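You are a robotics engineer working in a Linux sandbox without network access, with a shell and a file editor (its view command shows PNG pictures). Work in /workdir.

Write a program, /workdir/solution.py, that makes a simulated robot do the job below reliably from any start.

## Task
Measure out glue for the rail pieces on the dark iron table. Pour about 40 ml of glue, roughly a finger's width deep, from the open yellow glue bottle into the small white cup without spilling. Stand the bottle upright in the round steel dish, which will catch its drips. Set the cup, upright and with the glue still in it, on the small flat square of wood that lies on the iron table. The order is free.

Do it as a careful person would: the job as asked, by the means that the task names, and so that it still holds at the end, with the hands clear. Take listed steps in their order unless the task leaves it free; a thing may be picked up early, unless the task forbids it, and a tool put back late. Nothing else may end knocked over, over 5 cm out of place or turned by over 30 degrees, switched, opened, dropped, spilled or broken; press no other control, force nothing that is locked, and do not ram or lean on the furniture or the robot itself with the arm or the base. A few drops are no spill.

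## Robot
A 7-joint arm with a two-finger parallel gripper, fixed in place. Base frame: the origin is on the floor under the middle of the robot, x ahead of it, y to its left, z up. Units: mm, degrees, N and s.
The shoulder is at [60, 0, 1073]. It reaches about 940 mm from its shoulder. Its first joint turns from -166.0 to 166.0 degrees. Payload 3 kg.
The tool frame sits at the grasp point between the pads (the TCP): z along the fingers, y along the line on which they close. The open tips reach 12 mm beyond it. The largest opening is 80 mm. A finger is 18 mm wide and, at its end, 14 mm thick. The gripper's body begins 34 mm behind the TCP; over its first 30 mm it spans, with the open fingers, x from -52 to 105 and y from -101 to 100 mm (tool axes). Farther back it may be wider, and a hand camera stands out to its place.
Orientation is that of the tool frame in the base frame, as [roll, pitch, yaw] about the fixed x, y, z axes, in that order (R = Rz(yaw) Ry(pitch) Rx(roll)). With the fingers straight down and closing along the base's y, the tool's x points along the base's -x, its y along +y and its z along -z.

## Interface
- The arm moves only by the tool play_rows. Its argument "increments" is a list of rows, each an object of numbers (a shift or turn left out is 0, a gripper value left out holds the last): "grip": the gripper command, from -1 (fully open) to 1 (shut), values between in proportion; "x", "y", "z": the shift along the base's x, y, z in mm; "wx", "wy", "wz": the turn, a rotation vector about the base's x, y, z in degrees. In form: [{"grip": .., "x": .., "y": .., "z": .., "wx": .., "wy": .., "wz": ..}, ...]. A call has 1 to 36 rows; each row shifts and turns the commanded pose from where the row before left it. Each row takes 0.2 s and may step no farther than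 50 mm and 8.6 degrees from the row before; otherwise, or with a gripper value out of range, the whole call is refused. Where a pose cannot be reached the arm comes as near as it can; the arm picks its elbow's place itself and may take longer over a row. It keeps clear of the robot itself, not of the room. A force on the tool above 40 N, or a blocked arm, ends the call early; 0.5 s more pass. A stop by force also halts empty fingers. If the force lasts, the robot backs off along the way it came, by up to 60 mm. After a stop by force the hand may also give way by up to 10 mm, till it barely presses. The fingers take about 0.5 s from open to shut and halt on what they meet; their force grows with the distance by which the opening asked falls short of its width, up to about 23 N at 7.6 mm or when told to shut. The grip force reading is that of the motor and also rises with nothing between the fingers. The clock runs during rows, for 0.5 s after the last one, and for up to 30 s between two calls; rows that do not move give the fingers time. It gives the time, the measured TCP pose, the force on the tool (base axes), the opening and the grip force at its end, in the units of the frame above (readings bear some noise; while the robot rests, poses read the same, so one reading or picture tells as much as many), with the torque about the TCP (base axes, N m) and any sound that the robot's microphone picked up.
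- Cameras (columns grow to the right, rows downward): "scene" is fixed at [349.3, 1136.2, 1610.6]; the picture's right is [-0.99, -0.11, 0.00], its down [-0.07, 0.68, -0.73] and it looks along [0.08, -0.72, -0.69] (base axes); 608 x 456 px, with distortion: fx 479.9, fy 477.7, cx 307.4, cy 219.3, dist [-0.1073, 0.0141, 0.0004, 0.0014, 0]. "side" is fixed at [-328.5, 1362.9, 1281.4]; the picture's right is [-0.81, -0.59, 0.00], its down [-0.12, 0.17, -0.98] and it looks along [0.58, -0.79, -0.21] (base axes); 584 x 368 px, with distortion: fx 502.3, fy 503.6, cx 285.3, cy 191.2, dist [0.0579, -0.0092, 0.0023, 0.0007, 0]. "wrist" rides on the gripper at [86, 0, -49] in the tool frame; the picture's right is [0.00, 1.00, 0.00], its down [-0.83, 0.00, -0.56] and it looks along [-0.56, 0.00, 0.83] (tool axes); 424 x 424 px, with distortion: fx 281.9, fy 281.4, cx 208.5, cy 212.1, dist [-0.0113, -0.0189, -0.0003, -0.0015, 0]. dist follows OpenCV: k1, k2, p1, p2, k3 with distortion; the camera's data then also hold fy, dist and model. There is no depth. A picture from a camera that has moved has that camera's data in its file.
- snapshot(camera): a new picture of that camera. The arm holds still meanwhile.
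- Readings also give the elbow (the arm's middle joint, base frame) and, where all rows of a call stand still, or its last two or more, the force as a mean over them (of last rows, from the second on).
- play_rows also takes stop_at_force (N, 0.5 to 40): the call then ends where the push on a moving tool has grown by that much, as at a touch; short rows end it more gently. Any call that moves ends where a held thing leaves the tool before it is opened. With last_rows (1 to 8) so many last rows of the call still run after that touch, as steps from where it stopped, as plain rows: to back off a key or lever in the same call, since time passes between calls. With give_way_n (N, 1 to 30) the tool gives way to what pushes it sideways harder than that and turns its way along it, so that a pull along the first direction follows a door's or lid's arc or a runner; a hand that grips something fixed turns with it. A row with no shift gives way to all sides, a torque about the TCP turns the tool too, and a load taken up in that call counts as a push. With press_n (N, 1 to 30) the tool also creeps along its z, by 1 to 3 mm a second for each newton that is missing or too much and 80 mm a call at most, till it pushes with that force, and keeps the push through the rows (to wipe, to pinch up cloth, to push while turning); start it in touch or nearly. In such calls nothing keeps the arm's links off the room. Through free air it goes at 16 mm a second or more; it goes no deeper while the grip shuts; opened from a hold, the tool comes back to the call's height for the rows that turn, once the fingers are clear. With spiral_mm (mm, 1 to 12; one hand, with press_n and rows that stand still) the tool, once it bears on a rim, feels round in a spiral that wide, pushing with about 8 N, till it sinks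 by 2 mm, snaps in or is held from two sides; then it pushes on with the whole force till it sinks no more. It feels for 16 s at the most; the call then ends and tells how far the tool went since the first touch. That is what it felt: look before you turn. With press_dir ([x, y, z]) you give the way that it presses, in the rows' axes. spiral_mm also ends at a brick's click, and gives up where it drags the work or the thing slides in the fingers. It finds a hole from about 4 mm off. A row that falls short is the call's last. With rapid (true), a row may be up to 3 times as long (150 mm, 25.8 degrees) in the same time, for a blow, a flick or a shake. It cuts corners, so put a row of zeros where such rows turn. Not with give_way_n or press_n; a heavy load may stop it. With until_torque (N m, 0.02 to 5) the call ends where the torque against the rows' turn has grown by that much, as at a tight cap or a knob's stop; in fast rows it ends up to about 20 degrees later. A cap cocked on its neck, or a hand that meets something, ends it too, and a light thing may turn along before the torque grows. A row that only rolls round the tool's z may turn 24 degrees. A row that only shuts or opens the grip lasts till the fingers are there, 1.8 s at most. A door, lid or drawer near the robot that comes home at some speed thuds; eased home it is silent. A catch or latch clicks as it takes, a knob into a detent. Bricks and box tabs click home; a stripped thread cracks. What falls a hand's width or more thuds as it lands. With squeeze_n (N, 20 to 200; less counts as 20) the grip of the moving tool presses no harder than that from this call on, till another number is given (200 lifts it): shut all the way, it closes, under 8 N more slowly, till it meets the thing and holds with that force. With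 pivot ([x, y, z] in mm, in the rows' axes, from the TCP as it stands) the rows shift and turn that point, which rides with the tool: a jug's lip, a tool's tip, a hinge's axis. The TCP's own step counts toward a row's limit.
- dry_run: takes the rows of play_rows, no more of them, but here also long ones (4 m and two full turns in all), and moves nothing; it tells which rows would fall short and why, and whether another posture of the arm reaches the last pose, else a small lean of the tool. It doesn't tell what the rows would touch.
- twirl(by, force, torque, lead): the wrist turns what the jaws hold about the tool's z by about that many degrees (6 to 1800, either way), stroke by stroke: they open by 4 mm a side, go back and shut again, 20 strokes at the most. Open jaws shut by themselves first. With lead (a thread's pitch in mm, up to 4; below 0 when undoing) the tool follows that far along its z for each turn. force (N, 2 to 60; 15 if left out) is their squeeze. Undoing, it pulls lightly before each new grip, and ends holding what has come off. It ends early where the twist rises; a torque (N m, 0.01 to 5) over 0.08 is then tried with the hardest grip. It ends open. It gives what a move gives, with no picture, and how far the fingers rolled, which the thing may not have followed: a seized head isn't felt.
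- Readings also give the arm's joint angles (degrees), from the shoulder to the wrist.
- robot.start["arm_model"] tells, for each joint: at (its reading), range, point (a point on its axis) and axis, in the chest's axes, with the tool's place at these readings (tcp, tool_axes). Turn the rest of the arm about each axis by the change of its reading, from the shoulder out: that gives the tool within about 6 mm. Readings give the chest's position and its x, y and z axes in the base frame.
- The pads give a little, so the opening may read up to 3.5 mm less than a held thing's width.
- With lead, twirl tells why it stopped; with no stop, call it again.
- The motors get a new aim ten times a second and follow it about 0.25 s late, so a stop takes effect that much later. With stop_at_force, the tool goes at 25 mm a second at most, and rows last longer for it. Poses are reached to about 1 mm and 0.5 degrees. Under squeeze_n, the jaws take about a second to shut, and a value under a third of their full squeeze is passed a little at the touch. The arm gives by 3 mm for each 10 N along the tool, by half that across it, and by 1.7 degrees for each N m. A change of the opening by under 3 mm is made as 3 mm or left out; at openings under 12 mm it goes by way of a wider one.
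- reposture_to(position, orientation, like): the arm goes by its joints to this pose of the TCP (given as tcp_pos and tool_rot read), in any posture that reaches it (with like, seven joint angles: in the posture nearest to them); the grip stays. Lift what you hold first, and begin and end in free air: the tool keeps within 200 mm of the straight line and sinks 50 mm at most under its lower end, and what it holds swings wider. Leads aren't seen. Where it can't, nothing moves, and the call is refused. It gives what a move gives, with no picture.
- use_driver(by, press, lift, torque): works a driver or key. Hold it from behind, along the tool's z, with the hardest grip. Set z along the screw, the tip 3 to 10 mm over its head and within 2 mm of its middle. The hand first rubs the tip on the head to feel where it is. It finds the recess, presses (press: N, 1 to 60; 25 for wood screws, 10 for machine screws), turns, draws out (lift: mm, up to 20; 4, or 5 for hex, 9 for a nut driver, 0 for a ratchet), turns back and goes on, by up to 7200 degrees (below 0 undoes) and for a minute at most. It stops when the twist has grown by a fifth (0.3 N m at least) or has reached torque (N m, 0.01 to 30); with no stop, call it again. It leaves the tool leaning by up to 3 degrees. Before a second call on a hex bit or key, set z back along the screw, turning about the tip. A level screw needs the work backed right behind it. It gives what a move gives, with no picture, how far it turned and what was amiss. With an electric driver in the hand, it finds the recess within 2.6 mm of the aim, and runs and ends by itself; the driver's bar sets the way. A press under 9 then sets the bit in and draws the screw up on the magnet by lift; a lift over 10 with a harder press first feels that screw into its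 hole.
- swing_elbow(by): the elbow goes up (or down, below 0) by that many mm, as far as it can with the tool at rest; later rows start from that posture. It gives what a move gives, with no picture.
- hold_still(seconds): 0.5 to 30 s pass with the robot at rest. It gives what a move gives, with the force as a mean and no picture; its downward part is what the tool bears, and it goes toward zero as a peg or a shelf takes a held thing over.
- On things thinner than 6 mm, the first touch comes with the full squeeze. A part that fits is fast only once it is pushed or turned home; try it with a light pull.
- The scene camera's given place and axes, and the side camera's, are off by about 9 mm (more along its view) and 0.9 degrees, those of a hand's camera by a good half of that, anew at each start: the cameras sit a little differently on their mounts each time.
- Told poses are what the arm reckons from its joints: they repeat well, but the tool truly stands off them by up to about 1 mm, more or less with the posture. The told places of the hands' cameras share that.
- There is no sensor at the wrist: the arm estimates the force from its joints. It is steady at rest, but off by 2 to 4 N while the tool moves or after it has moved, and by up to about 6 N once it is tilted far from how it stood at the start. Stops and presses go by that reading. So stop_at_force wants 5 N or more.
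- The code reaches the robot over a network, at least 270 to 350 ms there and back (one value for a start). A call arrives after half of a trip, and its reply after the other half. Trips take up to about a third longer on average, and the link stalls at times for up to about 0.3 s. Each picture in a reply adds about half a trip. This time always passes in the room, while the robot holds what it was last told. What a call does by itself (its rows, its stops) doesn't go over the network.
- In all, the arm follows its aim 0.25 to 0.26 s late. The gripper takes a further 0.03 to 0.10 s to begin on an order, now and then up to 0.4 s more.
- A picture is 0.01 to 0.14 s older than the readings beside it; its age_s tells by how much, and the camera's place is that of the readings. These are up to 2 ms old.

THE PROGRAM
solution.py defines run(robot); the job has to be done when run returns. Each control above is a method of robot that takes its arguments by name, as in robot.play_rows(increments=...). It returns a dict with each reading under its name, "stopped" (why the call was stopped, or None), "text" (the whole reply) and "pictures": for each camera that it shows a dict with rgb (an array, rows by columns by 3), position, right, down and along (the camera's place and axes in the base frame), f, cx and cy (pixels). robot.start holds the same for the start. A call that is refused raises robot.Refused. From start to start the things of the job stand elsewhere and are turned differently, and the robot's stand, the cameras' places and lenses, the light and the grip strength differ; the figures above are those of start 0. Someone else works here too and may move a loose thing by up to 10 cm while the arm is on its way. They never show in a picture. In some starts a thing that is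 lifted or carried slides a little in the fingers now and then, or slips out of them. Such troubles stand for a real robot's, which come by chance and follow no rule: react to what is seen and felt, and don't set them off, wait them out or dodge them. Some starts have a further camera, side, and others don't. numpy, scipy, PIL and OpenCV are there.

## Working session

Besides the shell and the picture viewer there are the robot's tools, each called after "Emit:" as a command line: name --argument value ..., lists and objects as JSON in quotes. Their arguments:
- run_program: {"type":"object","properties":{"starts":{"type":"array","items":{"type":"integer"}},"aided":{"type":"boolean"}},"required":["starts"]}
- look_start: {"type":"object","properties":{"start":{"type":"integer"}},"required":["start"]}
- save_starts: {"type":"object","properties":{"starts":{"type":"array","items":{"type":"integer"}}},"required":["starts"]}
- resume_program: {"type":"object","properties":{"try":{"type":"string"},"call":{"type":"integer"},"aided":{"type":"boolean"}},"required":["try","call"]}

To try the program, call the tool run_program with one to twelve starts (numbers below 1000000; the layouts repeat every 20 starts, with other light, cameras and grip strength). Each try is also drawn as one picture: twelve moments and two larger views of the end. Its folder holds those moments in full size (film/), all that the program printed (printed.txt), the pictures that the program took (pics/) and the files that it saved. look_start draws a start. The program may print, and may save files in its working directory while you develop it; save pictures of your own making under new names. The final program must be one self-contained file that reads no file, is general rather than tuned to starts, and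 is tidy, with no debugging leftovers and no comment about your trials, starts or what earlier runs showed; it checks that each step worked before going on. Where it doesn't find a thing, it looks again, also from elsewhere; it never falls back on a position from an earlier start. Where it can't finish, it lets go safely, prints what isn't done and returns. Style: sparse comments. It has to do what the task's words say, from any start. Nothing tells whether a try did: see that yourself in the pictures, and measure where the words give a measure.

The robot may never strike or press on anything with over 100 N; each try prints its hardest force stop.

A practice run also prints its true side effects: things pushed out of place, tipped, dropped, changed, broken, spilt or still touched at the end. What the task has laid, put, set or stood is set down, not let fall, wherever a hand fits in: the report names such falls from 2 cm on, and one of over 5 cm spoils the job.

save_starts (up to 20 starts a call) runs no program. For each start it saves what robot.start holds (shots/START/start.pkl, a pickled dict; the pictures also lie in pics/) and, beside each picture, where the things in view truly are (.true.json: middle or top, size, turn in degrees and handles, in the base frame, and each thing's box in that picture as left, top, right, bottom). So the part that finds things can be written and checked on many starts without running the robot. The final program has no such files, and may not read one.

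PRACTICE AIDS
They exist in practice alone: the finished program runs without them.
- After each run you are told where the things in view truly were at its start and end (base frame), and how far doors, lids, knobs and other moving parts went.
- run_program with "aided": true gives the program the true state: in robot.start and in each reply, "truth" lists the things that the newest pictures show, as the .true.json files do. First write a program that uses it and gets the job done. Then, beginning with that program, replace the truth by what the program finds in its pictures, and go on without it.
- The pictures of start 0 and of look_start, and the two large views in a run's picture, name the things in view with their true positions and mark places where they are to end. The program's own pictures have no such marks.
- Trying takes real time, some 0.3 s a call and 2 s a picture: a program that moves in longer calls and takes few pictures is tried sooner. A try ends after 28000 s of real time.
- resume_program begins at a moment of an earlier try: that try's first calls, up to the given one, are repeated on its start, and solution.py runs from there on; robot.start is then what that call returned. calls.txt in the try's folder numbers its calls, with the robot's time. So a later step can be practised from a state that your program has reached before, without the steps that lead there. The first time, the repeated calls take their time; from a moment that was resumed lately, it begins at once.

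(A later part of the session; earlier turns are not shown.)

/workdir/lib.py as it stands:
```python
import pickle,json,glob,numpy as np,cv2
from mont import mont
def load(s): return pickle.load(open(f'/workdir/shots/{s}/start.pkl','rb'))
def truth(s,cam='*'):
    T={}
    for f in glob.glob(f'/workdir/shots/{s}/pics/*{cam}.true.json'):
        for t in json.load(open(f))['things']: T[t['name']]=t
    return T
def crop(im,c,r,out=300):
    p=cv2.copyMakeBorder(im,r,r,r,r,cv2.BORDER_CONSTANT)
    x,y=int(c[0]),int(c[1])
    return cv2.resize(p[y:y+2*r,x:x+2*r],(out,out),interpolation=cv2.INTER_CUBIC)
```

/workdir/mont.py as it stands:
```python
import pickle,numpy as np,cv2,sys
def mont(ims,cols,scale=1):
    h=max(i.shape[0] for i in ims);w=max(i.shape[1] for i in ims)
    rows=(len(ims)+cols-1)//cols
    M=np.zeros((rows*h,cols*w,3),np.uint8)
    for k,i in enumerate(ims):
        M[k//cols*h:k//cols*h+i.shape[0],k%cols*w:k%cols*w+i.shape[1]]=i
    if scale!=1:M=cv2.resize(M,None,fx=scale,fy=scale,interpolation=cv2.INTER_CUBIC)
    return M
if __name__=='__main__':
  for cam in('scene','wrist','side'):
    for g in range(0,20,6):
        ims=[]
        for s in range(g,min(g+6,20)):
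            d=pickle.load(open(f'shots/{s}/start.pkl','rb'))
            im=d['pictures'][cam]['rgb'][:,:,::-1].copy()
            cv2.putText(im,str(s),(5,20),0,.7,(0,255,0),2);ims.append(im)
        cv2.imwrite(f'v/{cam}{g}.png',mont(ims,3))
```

View /workdir/v/a.png

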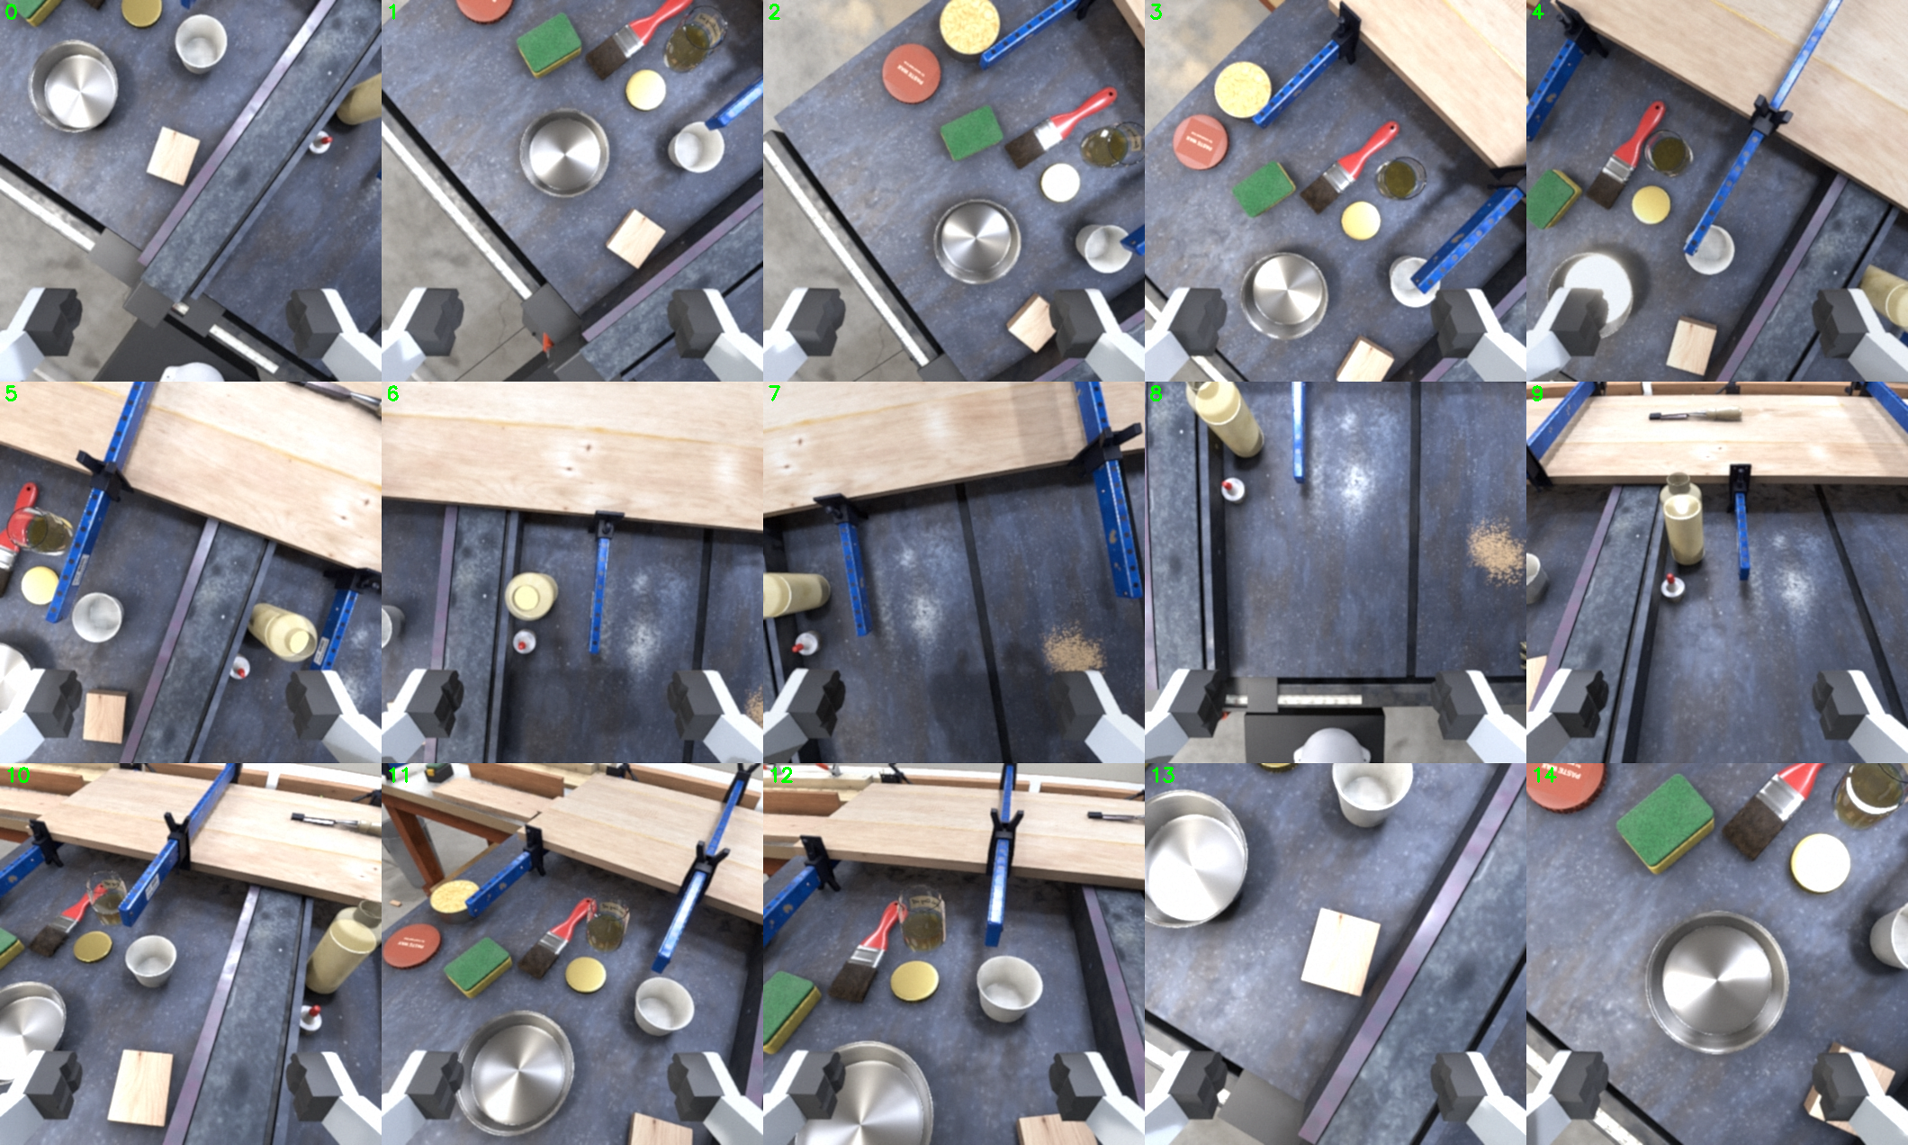

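```bash
cd /workdir; cat >> lib.py <<'E'
from scipy.spatial.transform import Rotation as Rot
from scipy.optimize import least_squares
np.set_printoptions(precision=2,suppress=True,linewidth=150)
class Cam:
    def __init__(s,p,corr=None):
        s.rgb=p.get('rgb');s.R=np.c_[p['right'],p['down'],p['along']].astype(float)
        u,_,v=np.linalg.svd(s.R);s.R=u@v
        s.c=np.array(p['position'],float)
        s.K=np.array([[p['f'],0,p['cx']],[0,p.get('fy',p['f']),p['cy']],[0,0,1.]]);s.d=np.array(p['dist'],float)
        if corr is not None:
            s.c=s.c+s.R@corr[:3];s.R=s.R@Rot.from_rotvec(corr[3:6],degrees=True).as_matrix()
    def proj(s,P):
        q=(np.asarray(P,float)-s.c)@s.R;z=np.maximum(q[...,2],1e-3);x=q[...,0]/z;y=q[...,1]/z;r=x*x+y*y
        k1,k2,p1,p2,k3=s.d;r=np.minimum(r,2.5);f=1+k1*r+k2*r*r
        return np.stack([s.K[0,0]*(x*f+2*p1*x*y+p2*(r+2*x*x))+s.K[0,2],s.K[1,1]*(y*f+p1*(r+2*y*y)+2*p2*x*y)+s.K[1,2]],-1)
    def norm(s,uv):
        n=cv2.undistortPoints(np.asarray(uv,float).reshape(-1,1,2),s.K,s.d).reshape(-1,2);return np.c_[n,np.ones(len(n))]
    def ray(s,uv): return s.norm(uv)@s.R.T
    def onz(s,uv,z):
        d=s.ray(uv);return s.c+d*((z-s.c[2])/d[:,2])[:,None]
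def ortho(cam,z,x0,x1,y0,y1,step=1):
    X,Y=np.meshgrid(np.arange(x1,x0,-step),np.arange(y1,y0,-step),indexing='ij')
    uv=cam.proj(np.stack([X,Y,np.full(X.shape,z)],-1)).astype(np.float32)
    return cv2.remap(cam.rgb,uv[...,0],uv[...,1],cv2.INTER_LINEAR)
def tri(cams,uvs):
    A=np.zeros((3,3));b=np.zeros(3)
    for c,uv in zip(cams,uvs):
        d=c.ray(uv)[0];d/=np.linalg.norm(d);M=np.eye(3)-np.outer(d,d);A+=M;b+=M@c.c
    P=np.linalg.solve(A,b);return P,[np.linalg.norm(c.proj(P)-uv) for c,uv in zip(cams,uvs)]
E
cat > ba.py <<'E'
from lib import *
import sys,time
L=[s['pictures']['wrist'] for s in pickle.load(open('runs/002_start14/survey.pkl','rb'))]
cams=[Cam(p) for p in L]
sift=cv2.SIFT_create(contrastThreshold=0.012)
mask=np.full((424,424),255,np.uint8);mask[310:,:110]=0;mask[310:,305:]=0
F=[sift.detectAndCompute(cv2.cvtColor(c.rgb,cv2.COLOR_RGB2GRAY),mask) for c in cams]
print([len(f[0]) for f in F])
M=[]
for i in range(len(L)):
  for j in range(i):
    m=[a for a,b in cv2.BFMatcher().knnMatch(F[i][1],F[j][1],k=2) if a.distance<.75*b.distance]
    if len(m)<8: continue
    a=np.array([F[i][0][k.queryIdx].pt for k in m]);b=np.array([F[j][0][k.trainIdx].pt for k in m])
    M.append((i,j,a-.25,b-.25))
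def two(ci,cj,a,b):
    d=ci.ray(a);e=cj.ray(b);d/=np.linalg.norm(d,axis=1)[:,None];e/=np.linalg.norm(e,axis=1)[:,None]
    n=np.cross(d,e);w=cj.c-ci.c;nn=(n*n).sum(1)+1e-12
    s=(np.cross(w,e)*n).sum(1)/nn;t=(np.cross(w,d)*n).sum(1)/nn
    return (ci.c+d*s[:,None]+cj.c+e*t[:,None])/2,(n@w)/np.sqrt(nn)/(np.abs(s)+np.abs(t)+1)*2*282,np.sqrt(nn)
def res(x,full=False):
    cs=[Cam(p,x) for p in L];o=[two(cs[i],cs[j],a,b) for i,j,a,b in M]
    if full:return [np.concatenate(k) for k in zip(*o)]
    return np.concatenate([k[1] for k in o])
x=np.zeros(6)
for th in(12,3,1.5):
    cs=[Cam(p,x) for p in L]
    M=[(i,j,a[k],b[k]) for i,j,a,b in M for k in[np.abs(two(cs[i],cs[j],a,b)[1])<th] if k.sum()>5]
    r=least_squares(res,x,loss='cauchy',f_scale=.7);x=r.x;print(x,len(r.fun),np.median(np.abs(r.fun)))
P,e,s=res(x,True);P=P[s>.15]
print(np.histogram(P[:,2],np.arange(850,872,1.)))
h,b=np.histogram(P[:,2],np.arange(870,1060,3.));print([(int(b[i]),int(h[i])) for i in range(len(h)) if h[i]>3])
t=P[np.abs(P[:,2]-860)<5];print(np.linalg.lstsq(np.c_[t[:,:2]-[600,300],np.ones(len(t))],t[:,2])[0]*[100,100,1])
pickle.dump((x,P),open('ba14.pkl','wb'))
E
time python3 ba.py
```

```text
[1828, 1909, 1880, 1607, 1339, 1433, 1332, 1470, 2116, 1678, 1449, 1398, 1205, 1353, 1756, 1231, 1809]
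[ 1.95 -3.08  2.61  0.13 -0.36 -0.27] 8875 0.21482128616960575
[ 1.96 -3.1   2.61  0.13 -0.36 -0.27] 8556 0.2049653699653592
[ 1.95 -3.1   2.61  0.13 -0.36 -0.27] 8361 0.19883159827989294
(array([   4,    4,    7,    6,    9,   22,   42,   87,  241,  683, 1101,  486,  150,   70,   24,   16,   18,    7,    9,   10,   13]), array([850., 851., 852., 853., 854., 855., 856., 857., 858., 859., 860., 861., 862., 863., 864., 865., 866., 867., 868., 869., 870., 871.]))
[(870, 45), (873, 26), (876, 40), (879, 53), (882, 13), (885, 5), (888, 4), (891, 15), (894, 12), (900, 4), (903, 5), (906, 5), (909, 6), (912, 9), (915, 17), (918, 367), (921, 2678), (924, 79), (927, 14), (930, 6), (939, 4), (942, 24), (945, 98), (948, 117), (951, 16), (954, 6)]
[ -0.05  -0.08 860.34]
real	0m5.817s
user	0m9.450s
sys	0m0.348s
```

```bash
cd /workdir; cat > ortho.py <<'E'
from lib import *
L=[s['pictures']['wrist'] for s in pickle.load(open('runs/002_start14/survey.pkl','rb'))]
x,P=pickle.load(open('ba14.pkl','rb'))
cams=[Cam(p,x) for p in L]
x0,x1,y0,y1=150,1100,-350,1000
X,Y=np.meshgrid(np.arange(x1,x0,-1),np.arange(y1,y0,-1),indexing='ij')
z=np.where((Y>195)&(Y<318),922,860.)
best=np.full(X.shape,1e9);M=np.zeros(X.shape+(3,),np.uint8)
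for c in cams[:9]:
    uv=c.proj(np.stack([X,Y,z],-1)).astype(np.float32)
    ok=(uv.min(-1)>2)&(uv.max(-1)<421)&~((uv[...,1]>310)&((uv[...,0]<110)|(uv[...,0]>305)))
    d=np.where(ok,np.hypot(X-c.c[0],Y-c.c[1]),1e9);k=d<best;best[k]=d[k]
    M[k]=cv2.remap(c.rgb,uv[...,0],uv[...,1],cv2.INTER_LINEAR)[k]
M=M[:,:,::-1].copy()
for gx in range(200,1100,100):
    cv2.putText(M,str(gx),(2,x1-gx),0,.5,(0,255,255),1)
    for gy in range(-300,1000,100): cv2.drawMarker(M,(y1-gy,x1-gx),(0,255,0),0,8,1)
for gy in range(-300,1000,100): cv2.putText(M,str(gy),(y1-gy,945),0,.5,(0,255,255),1)
cv2.imwrite('v/a.png',M)
ims=[]
for i in(10,12,9,5,11,7):
    im=cv2.resize(cams[i].rgb[:212,:,::-1],None,fx=2,fy=2,interpolation=cv2.INTER_CUBIC) if i not in(5,7) else cv2.resize(cams[i].rgb[70:282,:,::-1],None,fx=2,fy=2,interpolation=cv2.INTER_CUBIC)
    ims.append(im)
cv2.imwrite('v/b.png',mont(ims,2))
E
python3 ortho.py
```

```text
(no output)
```

View /workdir/v/a.png

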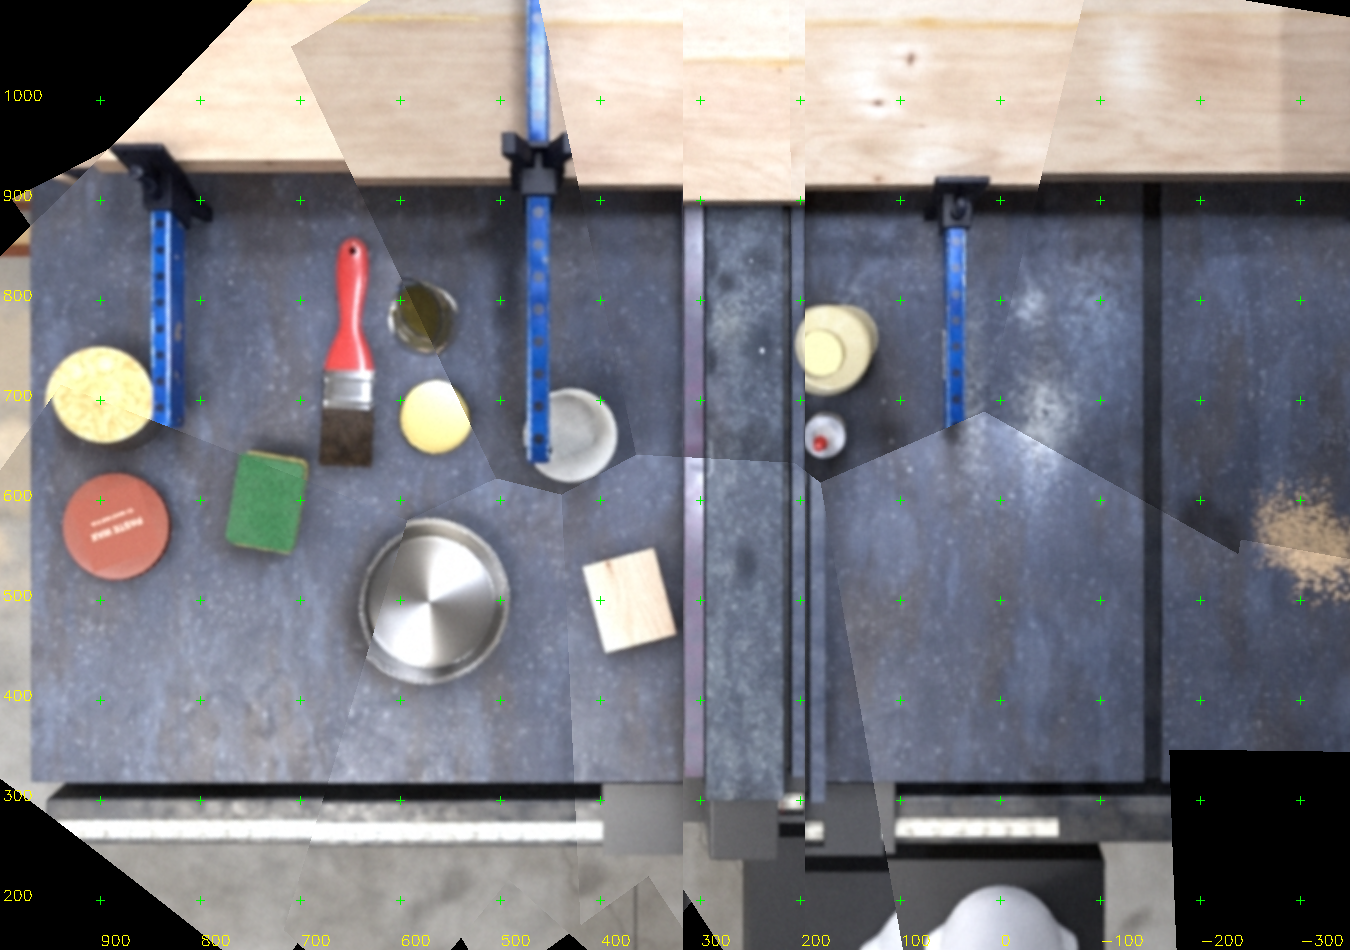

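```bash
cd /workdir; cat > carve.py <<'E'
from lib import *
from scipy import ndimage as ni
L=[s['pictures']['wrist'] for s in pickle.load(open('runs/002_start14/survey.pkl','rb'))]
x,P=pickle.load(open('ba14.pkl','rb'))
cams=[Cam(p,x) for p in L]
def blue(im):
    f=im.astype(float);return (f[...,2]-f[...,0])/(f[...,2]+20)>.42
for name,ys in(('A',(440,500)),('B',(20,80)),('C',(820,880)),('D',(-420,-300))):
    G=np.stack(np.meshgrid(np.arange(600,900,2.),np.arange(*ys,1.),np.arange(870,1040,1.),indexing='ij'),-1)
    n=np.zeros(G.shape[:3]);m=n.copy()
    for c in cams:
        b=ni.binary_fill_holes(ni.binary_closing(blue(c.rgb),iterations=2))
        uv=np.rint(c.proj(G)).astype(int);ok=(uv.min(-1)>3)&(uv.max(-1)<420)&~((uv[...,1]>310)&((uv[...,0]<110)|(uv[...,0]>305)))
        uv=np.clip(uv,0,423);n+=ok;m+=ok&b[uv[...,1],uv[...,0]]
    k=(n>=2)&(m>=n-(n>6));Q=G[k];print(name,len(Q))
    if len(Q):
        print(Q.min(0),Q.max(0))
        for xx in(700,760,840): 
            q=Q[Q[:,0]==xx]
            if len(q):print('   ',q.min(0),q.max(0))
E
python3 carve.py
```

```text
A 26279
[674. 455. 944.] [ 870.  475. 1026.]
    [700. 457. 961.] [ 700.  471. 1020.]
    [760. 457. 989.] [ 760.  472. 1017.]
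    [840. 456. 960.] [ 840.  473. 1018.]
B 33727
[672.  42. 875.] [864.  62. 953.]
    [700.  44. 878.] [700.  60. 936.]
    [760.  45. 907.] [760.  59. 929.]
    [840.  42. 876.] [840.  62. 941.]
C 37642
[676. 820. 870.] [874. 845. 924.]
    [700. 820. 870.] [700. 834. 919.]
    [760. 820. 870.] [760. 837. 920.]
    [840. 820. 870.] [840. 844. 916.]
D 0
```

```bash
cd /workdir; cat > wire.py <<'E'
from lib import *
import itertools
L=[s['pictures']['wrist'] for s in pickle.load(open('runs/002_start14/survey.pkl','rb'))]
x,P=pickle.load(open('ba14.pkl','rb'))
cams=[Cam(p,x) for p in L]
B=[((674,1500),(457,471),(981,1016)),((672,880),(45,59),(891,926)),((675,880),(820,834),(891,926)),
   ((866,900),(440,488),(925,1045)),((866,895),(28,76),(860,965)),((866,895),(803,851),(860,965)),
   ((895,1400),(-700,900),(924,947)),((320,895),(197,315),(860,922)),((245,320),(222,290),(820,922))]
def draw(c,s):
    im=cv2.resize(c.rgb[:,:,::-1],None,fx=s,fy=s,interpolation=cv2.INTER_CUBIC)
    for b in B:
        V=np.array(list(itertools.product(*b)),float)
        for i in range(8):
            for k in(1,2,4):
                if not i&k:
                    p=np.linspace(V[i],V[i|k],20);p=p[(p-c.c)@c.R[:,2]>50]
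                    if len(p)>1:cv2.polylines(im,[np.int32(((c.proj(p)+.5)*s-.5)*16)],False,(0,255,0),1,cv2.LINE_AA,4)
    return im
ims=[]
for i,p in((10,(780,464,990)),(12,(780,464,990)),(3,(780,464,990)),(4,(800,464,990)),(9,(780,52,920)),(7,(780,52,920)),(11,(780,827,920)),(0,(300,256,900))):
    c=cams[i];ims.append(crop(draw(c,2.5),c.proj(p)*2.5,230,460))
cv2.imwrite('v/a.png',mont(ims,4))
E
python3 wire.py
```

```text
(no output)
```

View /workdir/v/a.png

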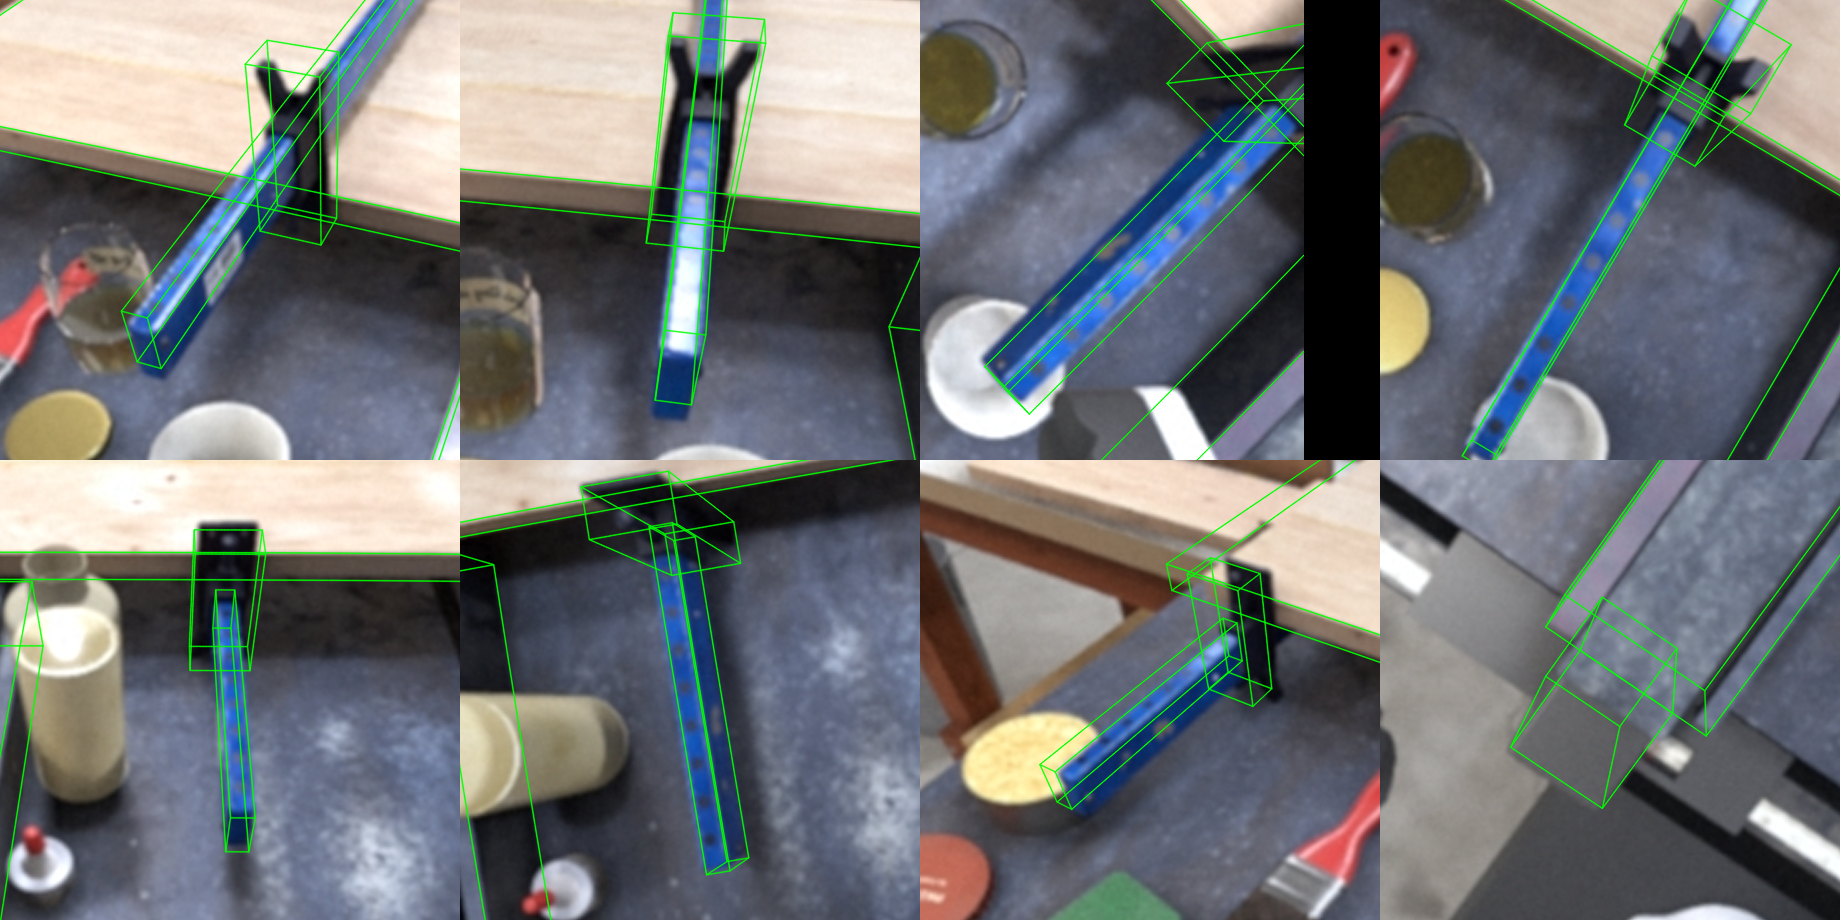

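```bash
cd /workdir; cat > kin.py <<'E'
from lib import *
def skew(a): return np.array([[0,-a[2],a[1]],[a[2],0,-a[0]],[-a[1],a[0],0]])
class Arm:
    def __init__(s,start):
        m=start['arm_model'];s.at=np.array(m['at']);s.lim=np.array(m['range']);o=np.array(start['chest position'])
        s.pt=np.array(m['point'])+o;s.ax=np.array(m['axis']);s.ax/=np.linalg.norm(s.ax,axis=1)[:,None]
        s.p=np.array(m['tcp'])+o;u,_,v=np.linalg.svd(np.array(m['tool_axes']).T);s.R=u@v
        s.K=np.array([skew(a) for a in s.ax]);s.K2=s.K@s.K
    def fk(s,q):
        a=np.radians(q-s.at);E=np.eye(3)+np.sin(a)[:,None,None]*s.K+(1-np.cos(a))[:,None,None]*s.K2
        R=np.eye(3);t=np.zeros(3);P=[];A=[]
        for i in range(7):
            P.append(R@s.pt[i]+t);A.append(R@s.ax[i]);R=R@E[i];t=P[-1]-R@s.pt[i]
        return R@s.p+t,R@s.R,np.array(P),np.array(A)
    def ik(s,q,p,R,w=np.ones(7),n=30):
        q=q.copy()
        for _ in range(n):
            p0,R0,P,A=s.fk(q);e=np.r_[(p-p0)/300,Rot.from_matrix(R@R0.T).as_rotvec()]
            if np.abs(e).max()<1e-3:break
            J=np.c_[np.cross(A,p0-P)/300,A].T*w
            d=w*(J.T@np.linalg.solve(J@J.T+1e-3*np.eye(6),e));q=np.clip(q+np.degrees(d*min(1,.2/np.abs(d).max())),*s.lim.T)
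        return q,np.abs(e).max()
def tool(az,pitch):
    a,p=np.radians([az,pitch])
    z=np.array([np.cos(a)*np.cos(p),np.sin(a)*np.cos(p),-np.sin(p)])
    x=np.array([np.cos(a)*np.sin(p),np.sin(a)*np.sin(p),np.cos(p)])
    return np.c_[x,np.cross(z,x),z]
if __name__=='__main__':
    import re
    A=Arm(load(14));D=[]
    for l in open('runs/002_start14/printed.txt'):
        if l[0]=='(':D.append([np.array(eval(x)) for x in re.findall(r'\[[^\]]+\]',l)])
    for a,b in zip(D,D[1:]):
        q=a[2];R0=Rot.from_euler('xyz',a[1],degrees=True);R1=Rot.from_euler('xyz',b[1],degrees=True);w=(R1*R0.inv()).as_rotvec()
        for t in np.linspace(0,1,12): q,e=A.ik(q,a[0]+t*(b[0]-a[0]),(Rot.from_rotvec(w*t)*R0).as_matrix())
        print(b[2],q-b[2],A.fk(b[2])[0]-b[0])
E
python3 kin.py
```

```text
[  66.9   -3.9  -14.2  107.    -3.3   46.9 -175.9] [ 1.01 -0.03 -0.99  0.01 -0.08  0.05  0.08] [0.07 0.17 0.1 ]
[  63.2   27.3  -10.4   65.3    5.3   57.7 -181.3] [ 1.27  0.19 -1.86 -0.07  1.2   0.04 -0.43] [-0.06 -0.33  0.26]
[  49.7   45.    -9.9   37.9    8.3   62.3 -181.7] [ 0.92  0.12 -2.23  0.12  1.89  0.04 -0.57] [-0.21 -0.04  1.03]
[  47.9   28.4  -18.9   66.8    9.    51.1 -179.8] [-1.97 -0.29  2.82 -0.05 -1.85 -0.08  0.73] [-0.38  0.22 -0.71]
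[  45.2   18.1  -25.5   83.     7.7   45.8 -180.2] [-0.96 -0.21  1.12  0.04 -0.51 -0.06  0.25] [-0.19  0.69 -0.64]
[  37.4    6.7  -30.3   97.7    2.1   41.7 -178.1] [ 2.9   0.12 -3.16  0.14  0.67 -0.09 -0.33] [-0.01  1.02  0.  ]
[  28.4   -4.   -36.2  108.7   -4.8   39.5 -175.7] [ 1.99 -0.11 -1.88 -0.02 -0.21  0.12  0.15] [-0.11 -0.46  0.12]
[  29.3  -42.2  -22.3  138.1  -24.5   53.1 -161.6] [-4.    0.93  2.88  0.2   3.29 -1.02 -2.48] [-0.05  0.08 -0.61]
[  24.6  -48.7  -15.3  163.6 -114.2   18.7  -70.6] [-54.43  -6.04  46.49   9.87  68.53 -44.1  -45.67] [-0.57  0.69 -0.34]
[  43.9  -23.   -10.2  143.3 -125.4   18.8  -51.7] [ 1.75 -0.08 -1.61  0.06  0.06  0.46 -0.62] [-0.27 -0.32  0.01]
[  49.7   -1.4   -2.1  121.6 -118.5   18.8  -54.3] [ 1.52 -0.05 -1.49  0.04 -0.18  0.1   0.08] [-0.28  0.24 -0.43]
[  53.1    7.4    1.8  122.9 -109.8   46.7  -48.2] [ 0.53 -0.03 -0.5   0.05  0.01  0.08  0.05] [ 0.12 -0.05 -0.14]
[  61.8  -16.   -21.9  145.4  -36.9   18.  -139. ] [-4.4   0.31  4.47  0.34  2.89 -0.65 -2.07] [0.23 0.27 0.2 ]
[  66.9   13.6  -14.5  112.7  -13.2   20.4 -155. ] [ 2.29  0.11 -2.32  0.07  1.34 -0.23 -1.  ] [ 0.24 -0.39 -0.53]
[  52.5   16.4  -17.2  103.5    0.8   26.3 -173.5] [-1.26 -0.14  1.33  0.05 -0.66  0.    0.44] [-0.21  0.18  0.04]
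[  55.5  -29.   -12.5  130.1  -22.3   51.7 -147.1] [ 0.53 -0.05 -0.52 -0.04 -0.33  0.11  0.11] [-0.58  0.68  0.05]
```

```bash
cd /workdir; cat > ov.py <<'E'
from kin import *
def hand(w):
    b=[(0,y,-56,22) for y in np.linspace(-80,80,9)]+[(0,y,-94,32) for y in np.linspace(-72,72,6)]
    b+=[(-36,y,z,20) for y in(-7,7) for z in(-58,-80)]+[(95,0,-61,24),(70,0,-78,10),(50,0,-90,12),(0,75,-128,18),(-42,-42,-122,28)]
    for s in(-1,1): b+=[(0,s*(w/2+7),4,9),(0,s*(w/2+8),-6,10),(0,s*(w/2+15),-20,11),(0,s*(w/2+17),-32,11)]
    return np.array(b,float)
def balls(A,q):
    p,R,P,X=A.fk(q);W=P[4];a5,a6,a7=X[4:];N=P[6]-107*a7
    B=[(W-a5*t,58) for t in(270,330,384)]+[(W-a5*t+a6*o,r) for t,o,r in((200,45,52),(140,75,42),(70,85,42),(0,78,56),(0,0,52))]
    B+=[((W+N)/2,50),(N-a7*38,48),(N,48),(N+a7*40,48),(N+a7*70,46)]
    h=hand(80);return np.r_[[np.r_[c,r] for c,r in B],np.c_[h[:,:3]@R.T+p,h[:,3]]]
ims=[]
for s,c in((0,'side'),(2,'side'),(5,'side'),(3,'side'),(9,'scene'),(15,'scene'),(5,'scene'),(12,'scene')):
    d=load(s);A=Arm(d);cam=Cam(d['pictures'][c]);B=balls(A,A.at);k=2.5
    im=cv2.resize(cam.rgb[:,:,::-1],None,fx=k,fy=k,interpolation=cv2.INTER_CUBIC)
    M=np.zeros(im.shape[:2],np.uint8)
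    for b in B:
        uv=(cam.proj(b[:3])+.5)*k;cv2.circle(M,tuple(map(int,uv)),int(b[3]*k*np.linalg.norm(cam.proj(b[:3]+cam.R[:,0])-cam.proj(b[:3]))),255,-1)
    cv2.drawContours(im,cv2.findContours(M,cv2.RETR_LIST,1)[0],-1,(0,0,255),1)
    u=cam.proj(np.array(d['tcp_pos'])+[0,0,100])*k;ims.append(crop(im,(u[0],max(u[1],230)),230,400))
cv2.imwrite('v/a.png',mont(ims,4))
E
python3 ov.py
```

```text
(no output)
```

View /workdir/v/a.png

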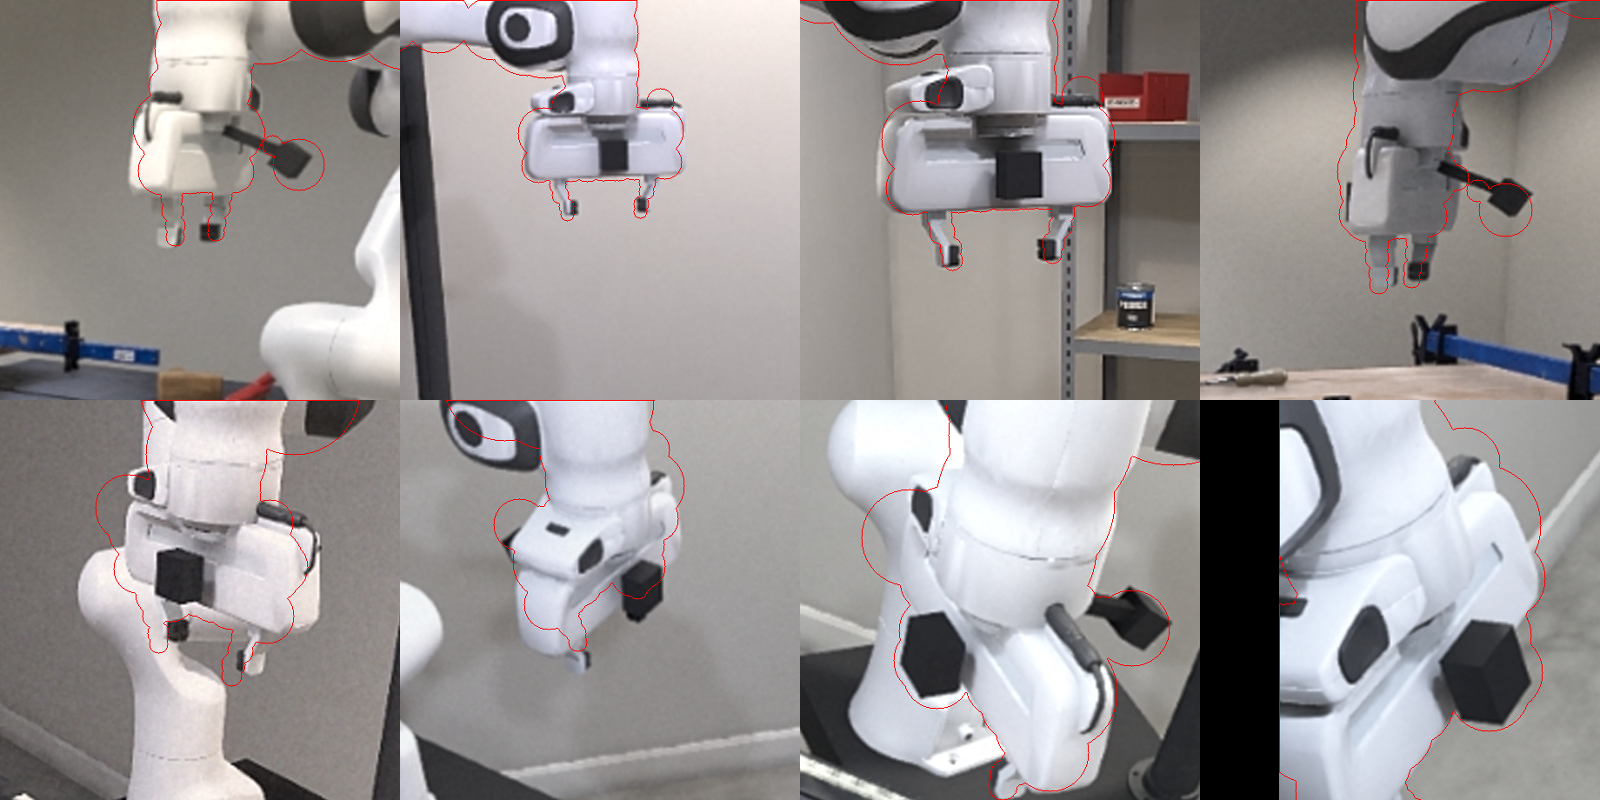

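```bash
cd /workdir; mkdir -p src; cat > src/a_model.py <<'E'
"""Sets the cup on the wooden square, pours 40 ml of glue into it and stands the bottle in the dish.

Units are mm and degrees. A pose is [x, y, z, heading, lean, pitch] of the TCP: pitch 0 has the
fingers level and the camera on top, pitch 90 has them straight down.
"""
import itertools

import cv2
import numpy as np
from scipy import ndimage
from scipy.optimize import brentq, least_squares
from scipy.spatial.transform import Rotation

TABLE = 860.0
BOTTLE_R, BOTTLE_H, SHOULDER_H, NECK_H, NECK_R = 32.0, 168.0, 135.0, 147.0, 17.0
CUP_R, CUP_FOOT_R, CUP_H = 40.0, 31.0, 53.0
DISH_R, DISH_H, DISH_FLOOR = 74.0, 42.0, 2.0
WOOD_L, WOOD_W, WOOD_H = 85.0, 70.0, 19.5
WANTED_ML = 40.0

# The saw's furniture as x, y and z ranges, from where the fence crosses the table's front edge.
FURNITURE = np.array([
    [(-75, 1100), (-1100, 714), (700, TABLE)],  # table and front rail
    [(0, 760), (-59, 59), (800, 922)],  # fence
    [(-85, 0), (-38, 38), (800, 924)],
    [(575, 1100), (-1000, 620), (922, 947)],  # clamped panel
    [(352, 1200), (201, 215), (975, 1009)],  # clamp bars, each with its jaw
    [(540, 588), (182, 234), (922, 1045)],
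    [(352, 1200), (-627, -613), (975, 1009)],
    [(540, 588), (-646, -594), (922, 1045)],
    [(352, 560), (-211, -197), (888, 922)],
    [(540, 580), (-230, -178), (860, 970)],
    [(352, 560), (556, 570), (888, 922)],
    [(540, 580), (537, 589), (860, 970)],
], float)

UP = np.array([0.0, 0.0, 1.0])
LEVEL_TOOL = np.array([[0.0, 0.0, 1.0], [0.0, -1.0, 0.0], [1.0, 0.0, 0.0]])


class Trouble(Exception):
    """A step did not work."""


def unit(angle):
    a = np.radians(angle)
    return np.stack([np.cos(a), np.sin(a), 0 * a], -1)


def yaw_matrix(angle):
    return Rotation.from_euler("z", angle, degrees=True).as_matrix()


def wrap(angle):
    return (angle + 180) % 360 - 180


def norm(v):
    return np.linalg.norm(v, axis=-1)


def bearing(v):
    return np.degrees(np.arctan2(v[..., 1], v[..., 0]))


def axes_of(pose):
    angles = np.asarray(pose, float)[..., 3:]
    turn = Rotation.from_euler("ZXY", angles.reshape(-1, 3), degrees=True).as_matrix()
    return (turn @ LEVEL_TOOL).reshape(angles.shape[:-1] + (3, 3))


def pose_of(position, axes):
    return np.r_[position, Rotation.from_matrix(axes @ LEVEL_TOOL.T).as_euler("ZXY", degrees=True)]


def raised(pose, by):
    pose = np.array(pose, float)
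    pose[..., 2] += by
    return pose


def between(poses, counts):
    """Poses along a polyline, with a given number of steps on each leg."""
    legs = [np.linspace(a, b, n + 1, axis=-2)[..., 1:, :] for a, b, n in zip(poses, poses[1:], counts)]
    return np.concatenate(legs, -2)


def hand_balls(opening):
    """Spheres (x, y, z, radius) that cover the hand, in the tool frame."""
    balls = [(0, y, -56, 22) for y in np.linspace(-80, 80, 9)]
    balls += [(0, y, -94, 32) for y in np.linspace(-72, 72, 6)]
    balls += [(-35, y, z, 20) for y in (-7, 7) for z in (-58, -80)]
    balls += [(97, 0, -65, 24), (70, 0, -80, 10), (50, 0, -92, 12), (0, 75, -128, 16), (-43, -43, -122, 28)]
    for side in (-1, 1):
        balls += [(0, side * (opening / 2 + out), z, r)
                  for out, z, r in ((7, 4, 9), (8, -6, 10), (15, -20, 11), (17, -32, 11))]
    return np.array(balls, float)


def ring_balls(radius, height, ball, count=10):
    centres = (radius - ball) * unit(np.arange(count) * 360 / count) + height * UP
    return np.c_[centres, np.full(count, ball)]


BOTTLE_BALLS = np.r_[[(0, 0, h, BOTTLE_R) for h in (32, 52, 72, 92, 112)], ring_balls(BOTTLE_R + 1, 4, 5),
                     ring_balls(BOTTLE_R + 1, SHOULDER_H - 3, 5), ring_balls(NECK_R + 1, BOTTLE_H - 3, 4, 6)]
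CUP_BALLS = np.r_[[(0, 0, 30, 30)], ring_balls(CUP_FOOT_R + 1, 4, 5), ring_balls(CUP_R + 2, CUP_H - 5, 6)]


def carried(balls, position, axes):
    centres = balls[:, :3] @ np.swapaxes(axes, -1, -2) + position[..., None, :]
    return np.concatenate([centres, np.broadcast_to(balls[:, 3:], centres.shape[:-1] + (1,))], -1)


class Arm:
    """Kinematics for many postures at once."""

    def __init__(self, start):
        model, chest = start["arm_model"], np.array(start["chest position"])
        self.at, self.limits = np.array(model["at"]), np.array(model["range"])
        self.points = np.array(model["point"]) + chest
        self.axes = np.array(model["axis"]) / norm(np.array(model["axis"]))[:, None]
        self.tcp = np.array(model["tcp"]) + chest
        self.tool = Rotation.from_matrix(np.array(model["tool_axes"]).T).as_matrix()
        self.shoulder = self.points[0]
        self.cross = np.array([np.cross(np.eye(3), axis) for axis in self.axes])

    def forward(self, q):
        a = np.radians(q - self.at)[..., None, None]
        turns = np.eye(3) + np.sin(a) * self.cross + (1 - np.cos(a)) * (self.cross @ self.cross)
        frame, shift = np.broadcast_to(np.eye(3), q.shape[:-1] + (3, 3)), 0.0
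        points, axes = [], []
        for i in range(7):
            points.append(frame @ self.points[i] + shift)
            axes.append(frame @ self.axes[i])
            frame = frame @ turns[..., i, :, :]
            shift = points[-1] - frame @ self.points[i]
        return frame @ self.tcp + shift, frame @ self.tool, np.stack(points, -2), np.stack(axes, -2)

    def solve(self, q, poses, rounds):
        """The nearest postures that reach the poses, and by how many mm they miss."""
        goal = axes_of(poses)
        for _ in range(rounds):
            tcp, tool, points, axes = self.forward(q)
            turn = Rotation.from_matrix(goal @ np.swapaxes(tool, 1, 2)).as_rotvec()
            error = np.c_[(poses[:, :3] - tcp) / 300, turn]
            jt = np.concatenate([np.cross(axes, tcp[:, None] - points) / 300, axes], -1)
            step = (jt @ np.linalg.solve(np.swapaxes(jt, 1, 2) @ jt + 1e-3 * np.eye(6), error[..., None]))[..., 0]
            step /= np.maximum(1, np.abs(step).max(1, keepdims=True) / 0.3)
            q = np.clip(q + np.degrees(step), *self.limits.T)
        return q, 300 * norm(error)

    def follow(self, q, paths):
        q = np.broadcast_to(q, (len(paths), 7))
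        postures, miss = [], 0
        for i in range(paths.shape[1]):
            q, error = self.solve(q, paths[:, i], 4)
            postures.append(q)
            miss = np.maximum(miss, error)
        return np.stack(postures, 1), miss

    def strain(self, q):
        """Zero for an easy posture; grows near a joint's end, a straight wrist or a straight elbow."""
        room = np.minimum(q - self.limits[:, 0], self.limits[:, 1] - q)
        cost = (np.maximum(0, 1 - room / 22) ** 2).sum(-1) * 2
        return cost + np.maximum(0, (30 - q[..., 5]) / 15) ** 2 + np.maximum(0, (45 - q[..., 3]) / 20) ** 2

    def balls(self, q):
        _, _, points, axes = self.forward(q)
        wrist, fore, hinge, along = points[..., 4, :], axes[..., 4, :], axes[..., 5, :], axes[..., 6, :]
        head = points[..., 6, :] - 107 * along
        spheres = [(wrist - back * fore + side * hinge, r) for back, side, r in (
            (384, 0, 65), (330, 0, 58), (270, 0, 58), (200, 45, 52), (140, 75, 42), (70, 85, 42),
            (0, 78, 56), (0, 20, 52), (0, -22, 52))]
        spheres += [((wrist + head) / 2, 50)] + [(head + d * along, 48) for d in (-38, 0, 38, 68)]
        return np.stack([np.concatenate([c, np.full(c.shape[:-1] + (1,), r)], -1) for c, r in spheres], -2)


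class Room:
    """The furniture, placed in the base frame, and upright cylinders (x, y, radius, top)."""

    def __init__(self, origin, yaw):
        self.origin, self.yaw, self.frame = np.r_[origin[:2], 0.0], yaw, yaw_matrix(yaw)

    def to_base(self, points):
        return np.asarray(points, float) @ self.frame.T + self.origin

    def to_table(self, points):
        return (np.asarray(points, float) - self.origin) @ self.frame

    def clearance(self, balls, cylinders, table=True):
        """The least gap of each set of spheres (the last axis but one) to anything."""
        centres, radii = balls[..., :3].astype(np.float32), balls[..., 3].astype(np.float32)
        local = self.to_table(centres).astype(np.float32)
        gap = np.full(radii.shape, 1e3, np.float32)
        for box in FURNITURE[0 if table else 1:].astype(np.float32):
            out = [np.maximum(np.maximum(low - local[..., i], local[..., i] - high), 0)
                   for i, (low, high) in enumerate(box)]
            gap = np.minimum(gap, out[0] ** 2 + out[1] ** 2 + out[2] ** 2, dtype=np.float32) if False else \
                np.minimum(gap, np.sqrt(out[0] ** 2 + out[1] ** 2 + out[2] ** 2))
        for x, y, radius, top in cylinders:
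            out = np.maximum(np.hypot(centres[..., 0] - x, centres[..., 1] - y) - radius, 0)
            gap = np.minimum(gap, np.hypot(out, np.maximum(centres[..., 2] - top, 0)))
        return (gap - radii).min(-1)
E
python3 - <<'E'
import re
s=open('/workdir/src/a_model.py').read()
s=s.replace("""            gap = np.minimum(gap, out[0] ** 2 + out[1] ** 2 + out[2] ** 2, dtype=np.float32) if False else \\
                np.minimum(gap, np.sqrt(out[0] ** 2 + out[1] ** 2 + out[2] ** 2))""","""            gap = np.minimum(gap, np.sqrt(out[0] ** 2 + out[1] ** 2 + out[2] ** 2))""")
open('/workdir/src/a_model.py','w').write(s)
E
cat > meas.py <<'E'
from lib import *
from scipy import ndimage as ni
L=[s['pictures']['wrist'] for s in pickle.load(open('runs/002_start14/survey.pkl','rb'))]
x,P=pickle.load(open('ba14.pkl','rb'))
cams=[Cam(p,x) for p in L]
def circ(c,r,z):
    a=np.linspace(0,2*np.pi,90);return np.c_[c[0]+r*np.cos(a),c[1]+r*np.sin(a),np.full(90,860+z)]
def show(i,c,prof,half,out=450):
    cam=cams[i];u=cam.proj([c[0],c[1],860+np.mean([p[1] for p in prof])]);k=out/2/half
    im=cv2.warpAffine(cam.rgb[:,:,::-1],np.array([[k,0,out/2-k*u[0]],[0,k,out/2-k*u[1]]]),(out,out),flags=cv2.INTER_CUBIC)
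    for r,z in prof:
        for p in (cam.proj(circ(c,r,z))-u)[::2]*k+out/2: cv2.circle(im,(int(p[0]*16),int(p[1]*16)),16,(0,0,255),-1,cv2.LINE_AA,4)
    return im
cup=[(40,53),(31,0)];bot=[(32,0),(32,135),(17,147),(17,168)];dish=[(74,42),(64,2)]
ims=[show(12,(677,434),cup,50),show(15,(677,434),cup,50),show(13,(677,434),cup,50),show(5,(677,434),cup,40),show(10,(764,154),bot,70),show(9,(764,154),bot,60),show(14,(500,570),dish,90),show(11,(500,570),dish,90)]
cv2.imwrite('v/a.png',mont(ims,4))
E
python3 meas.py
```

```text
(no output)
```

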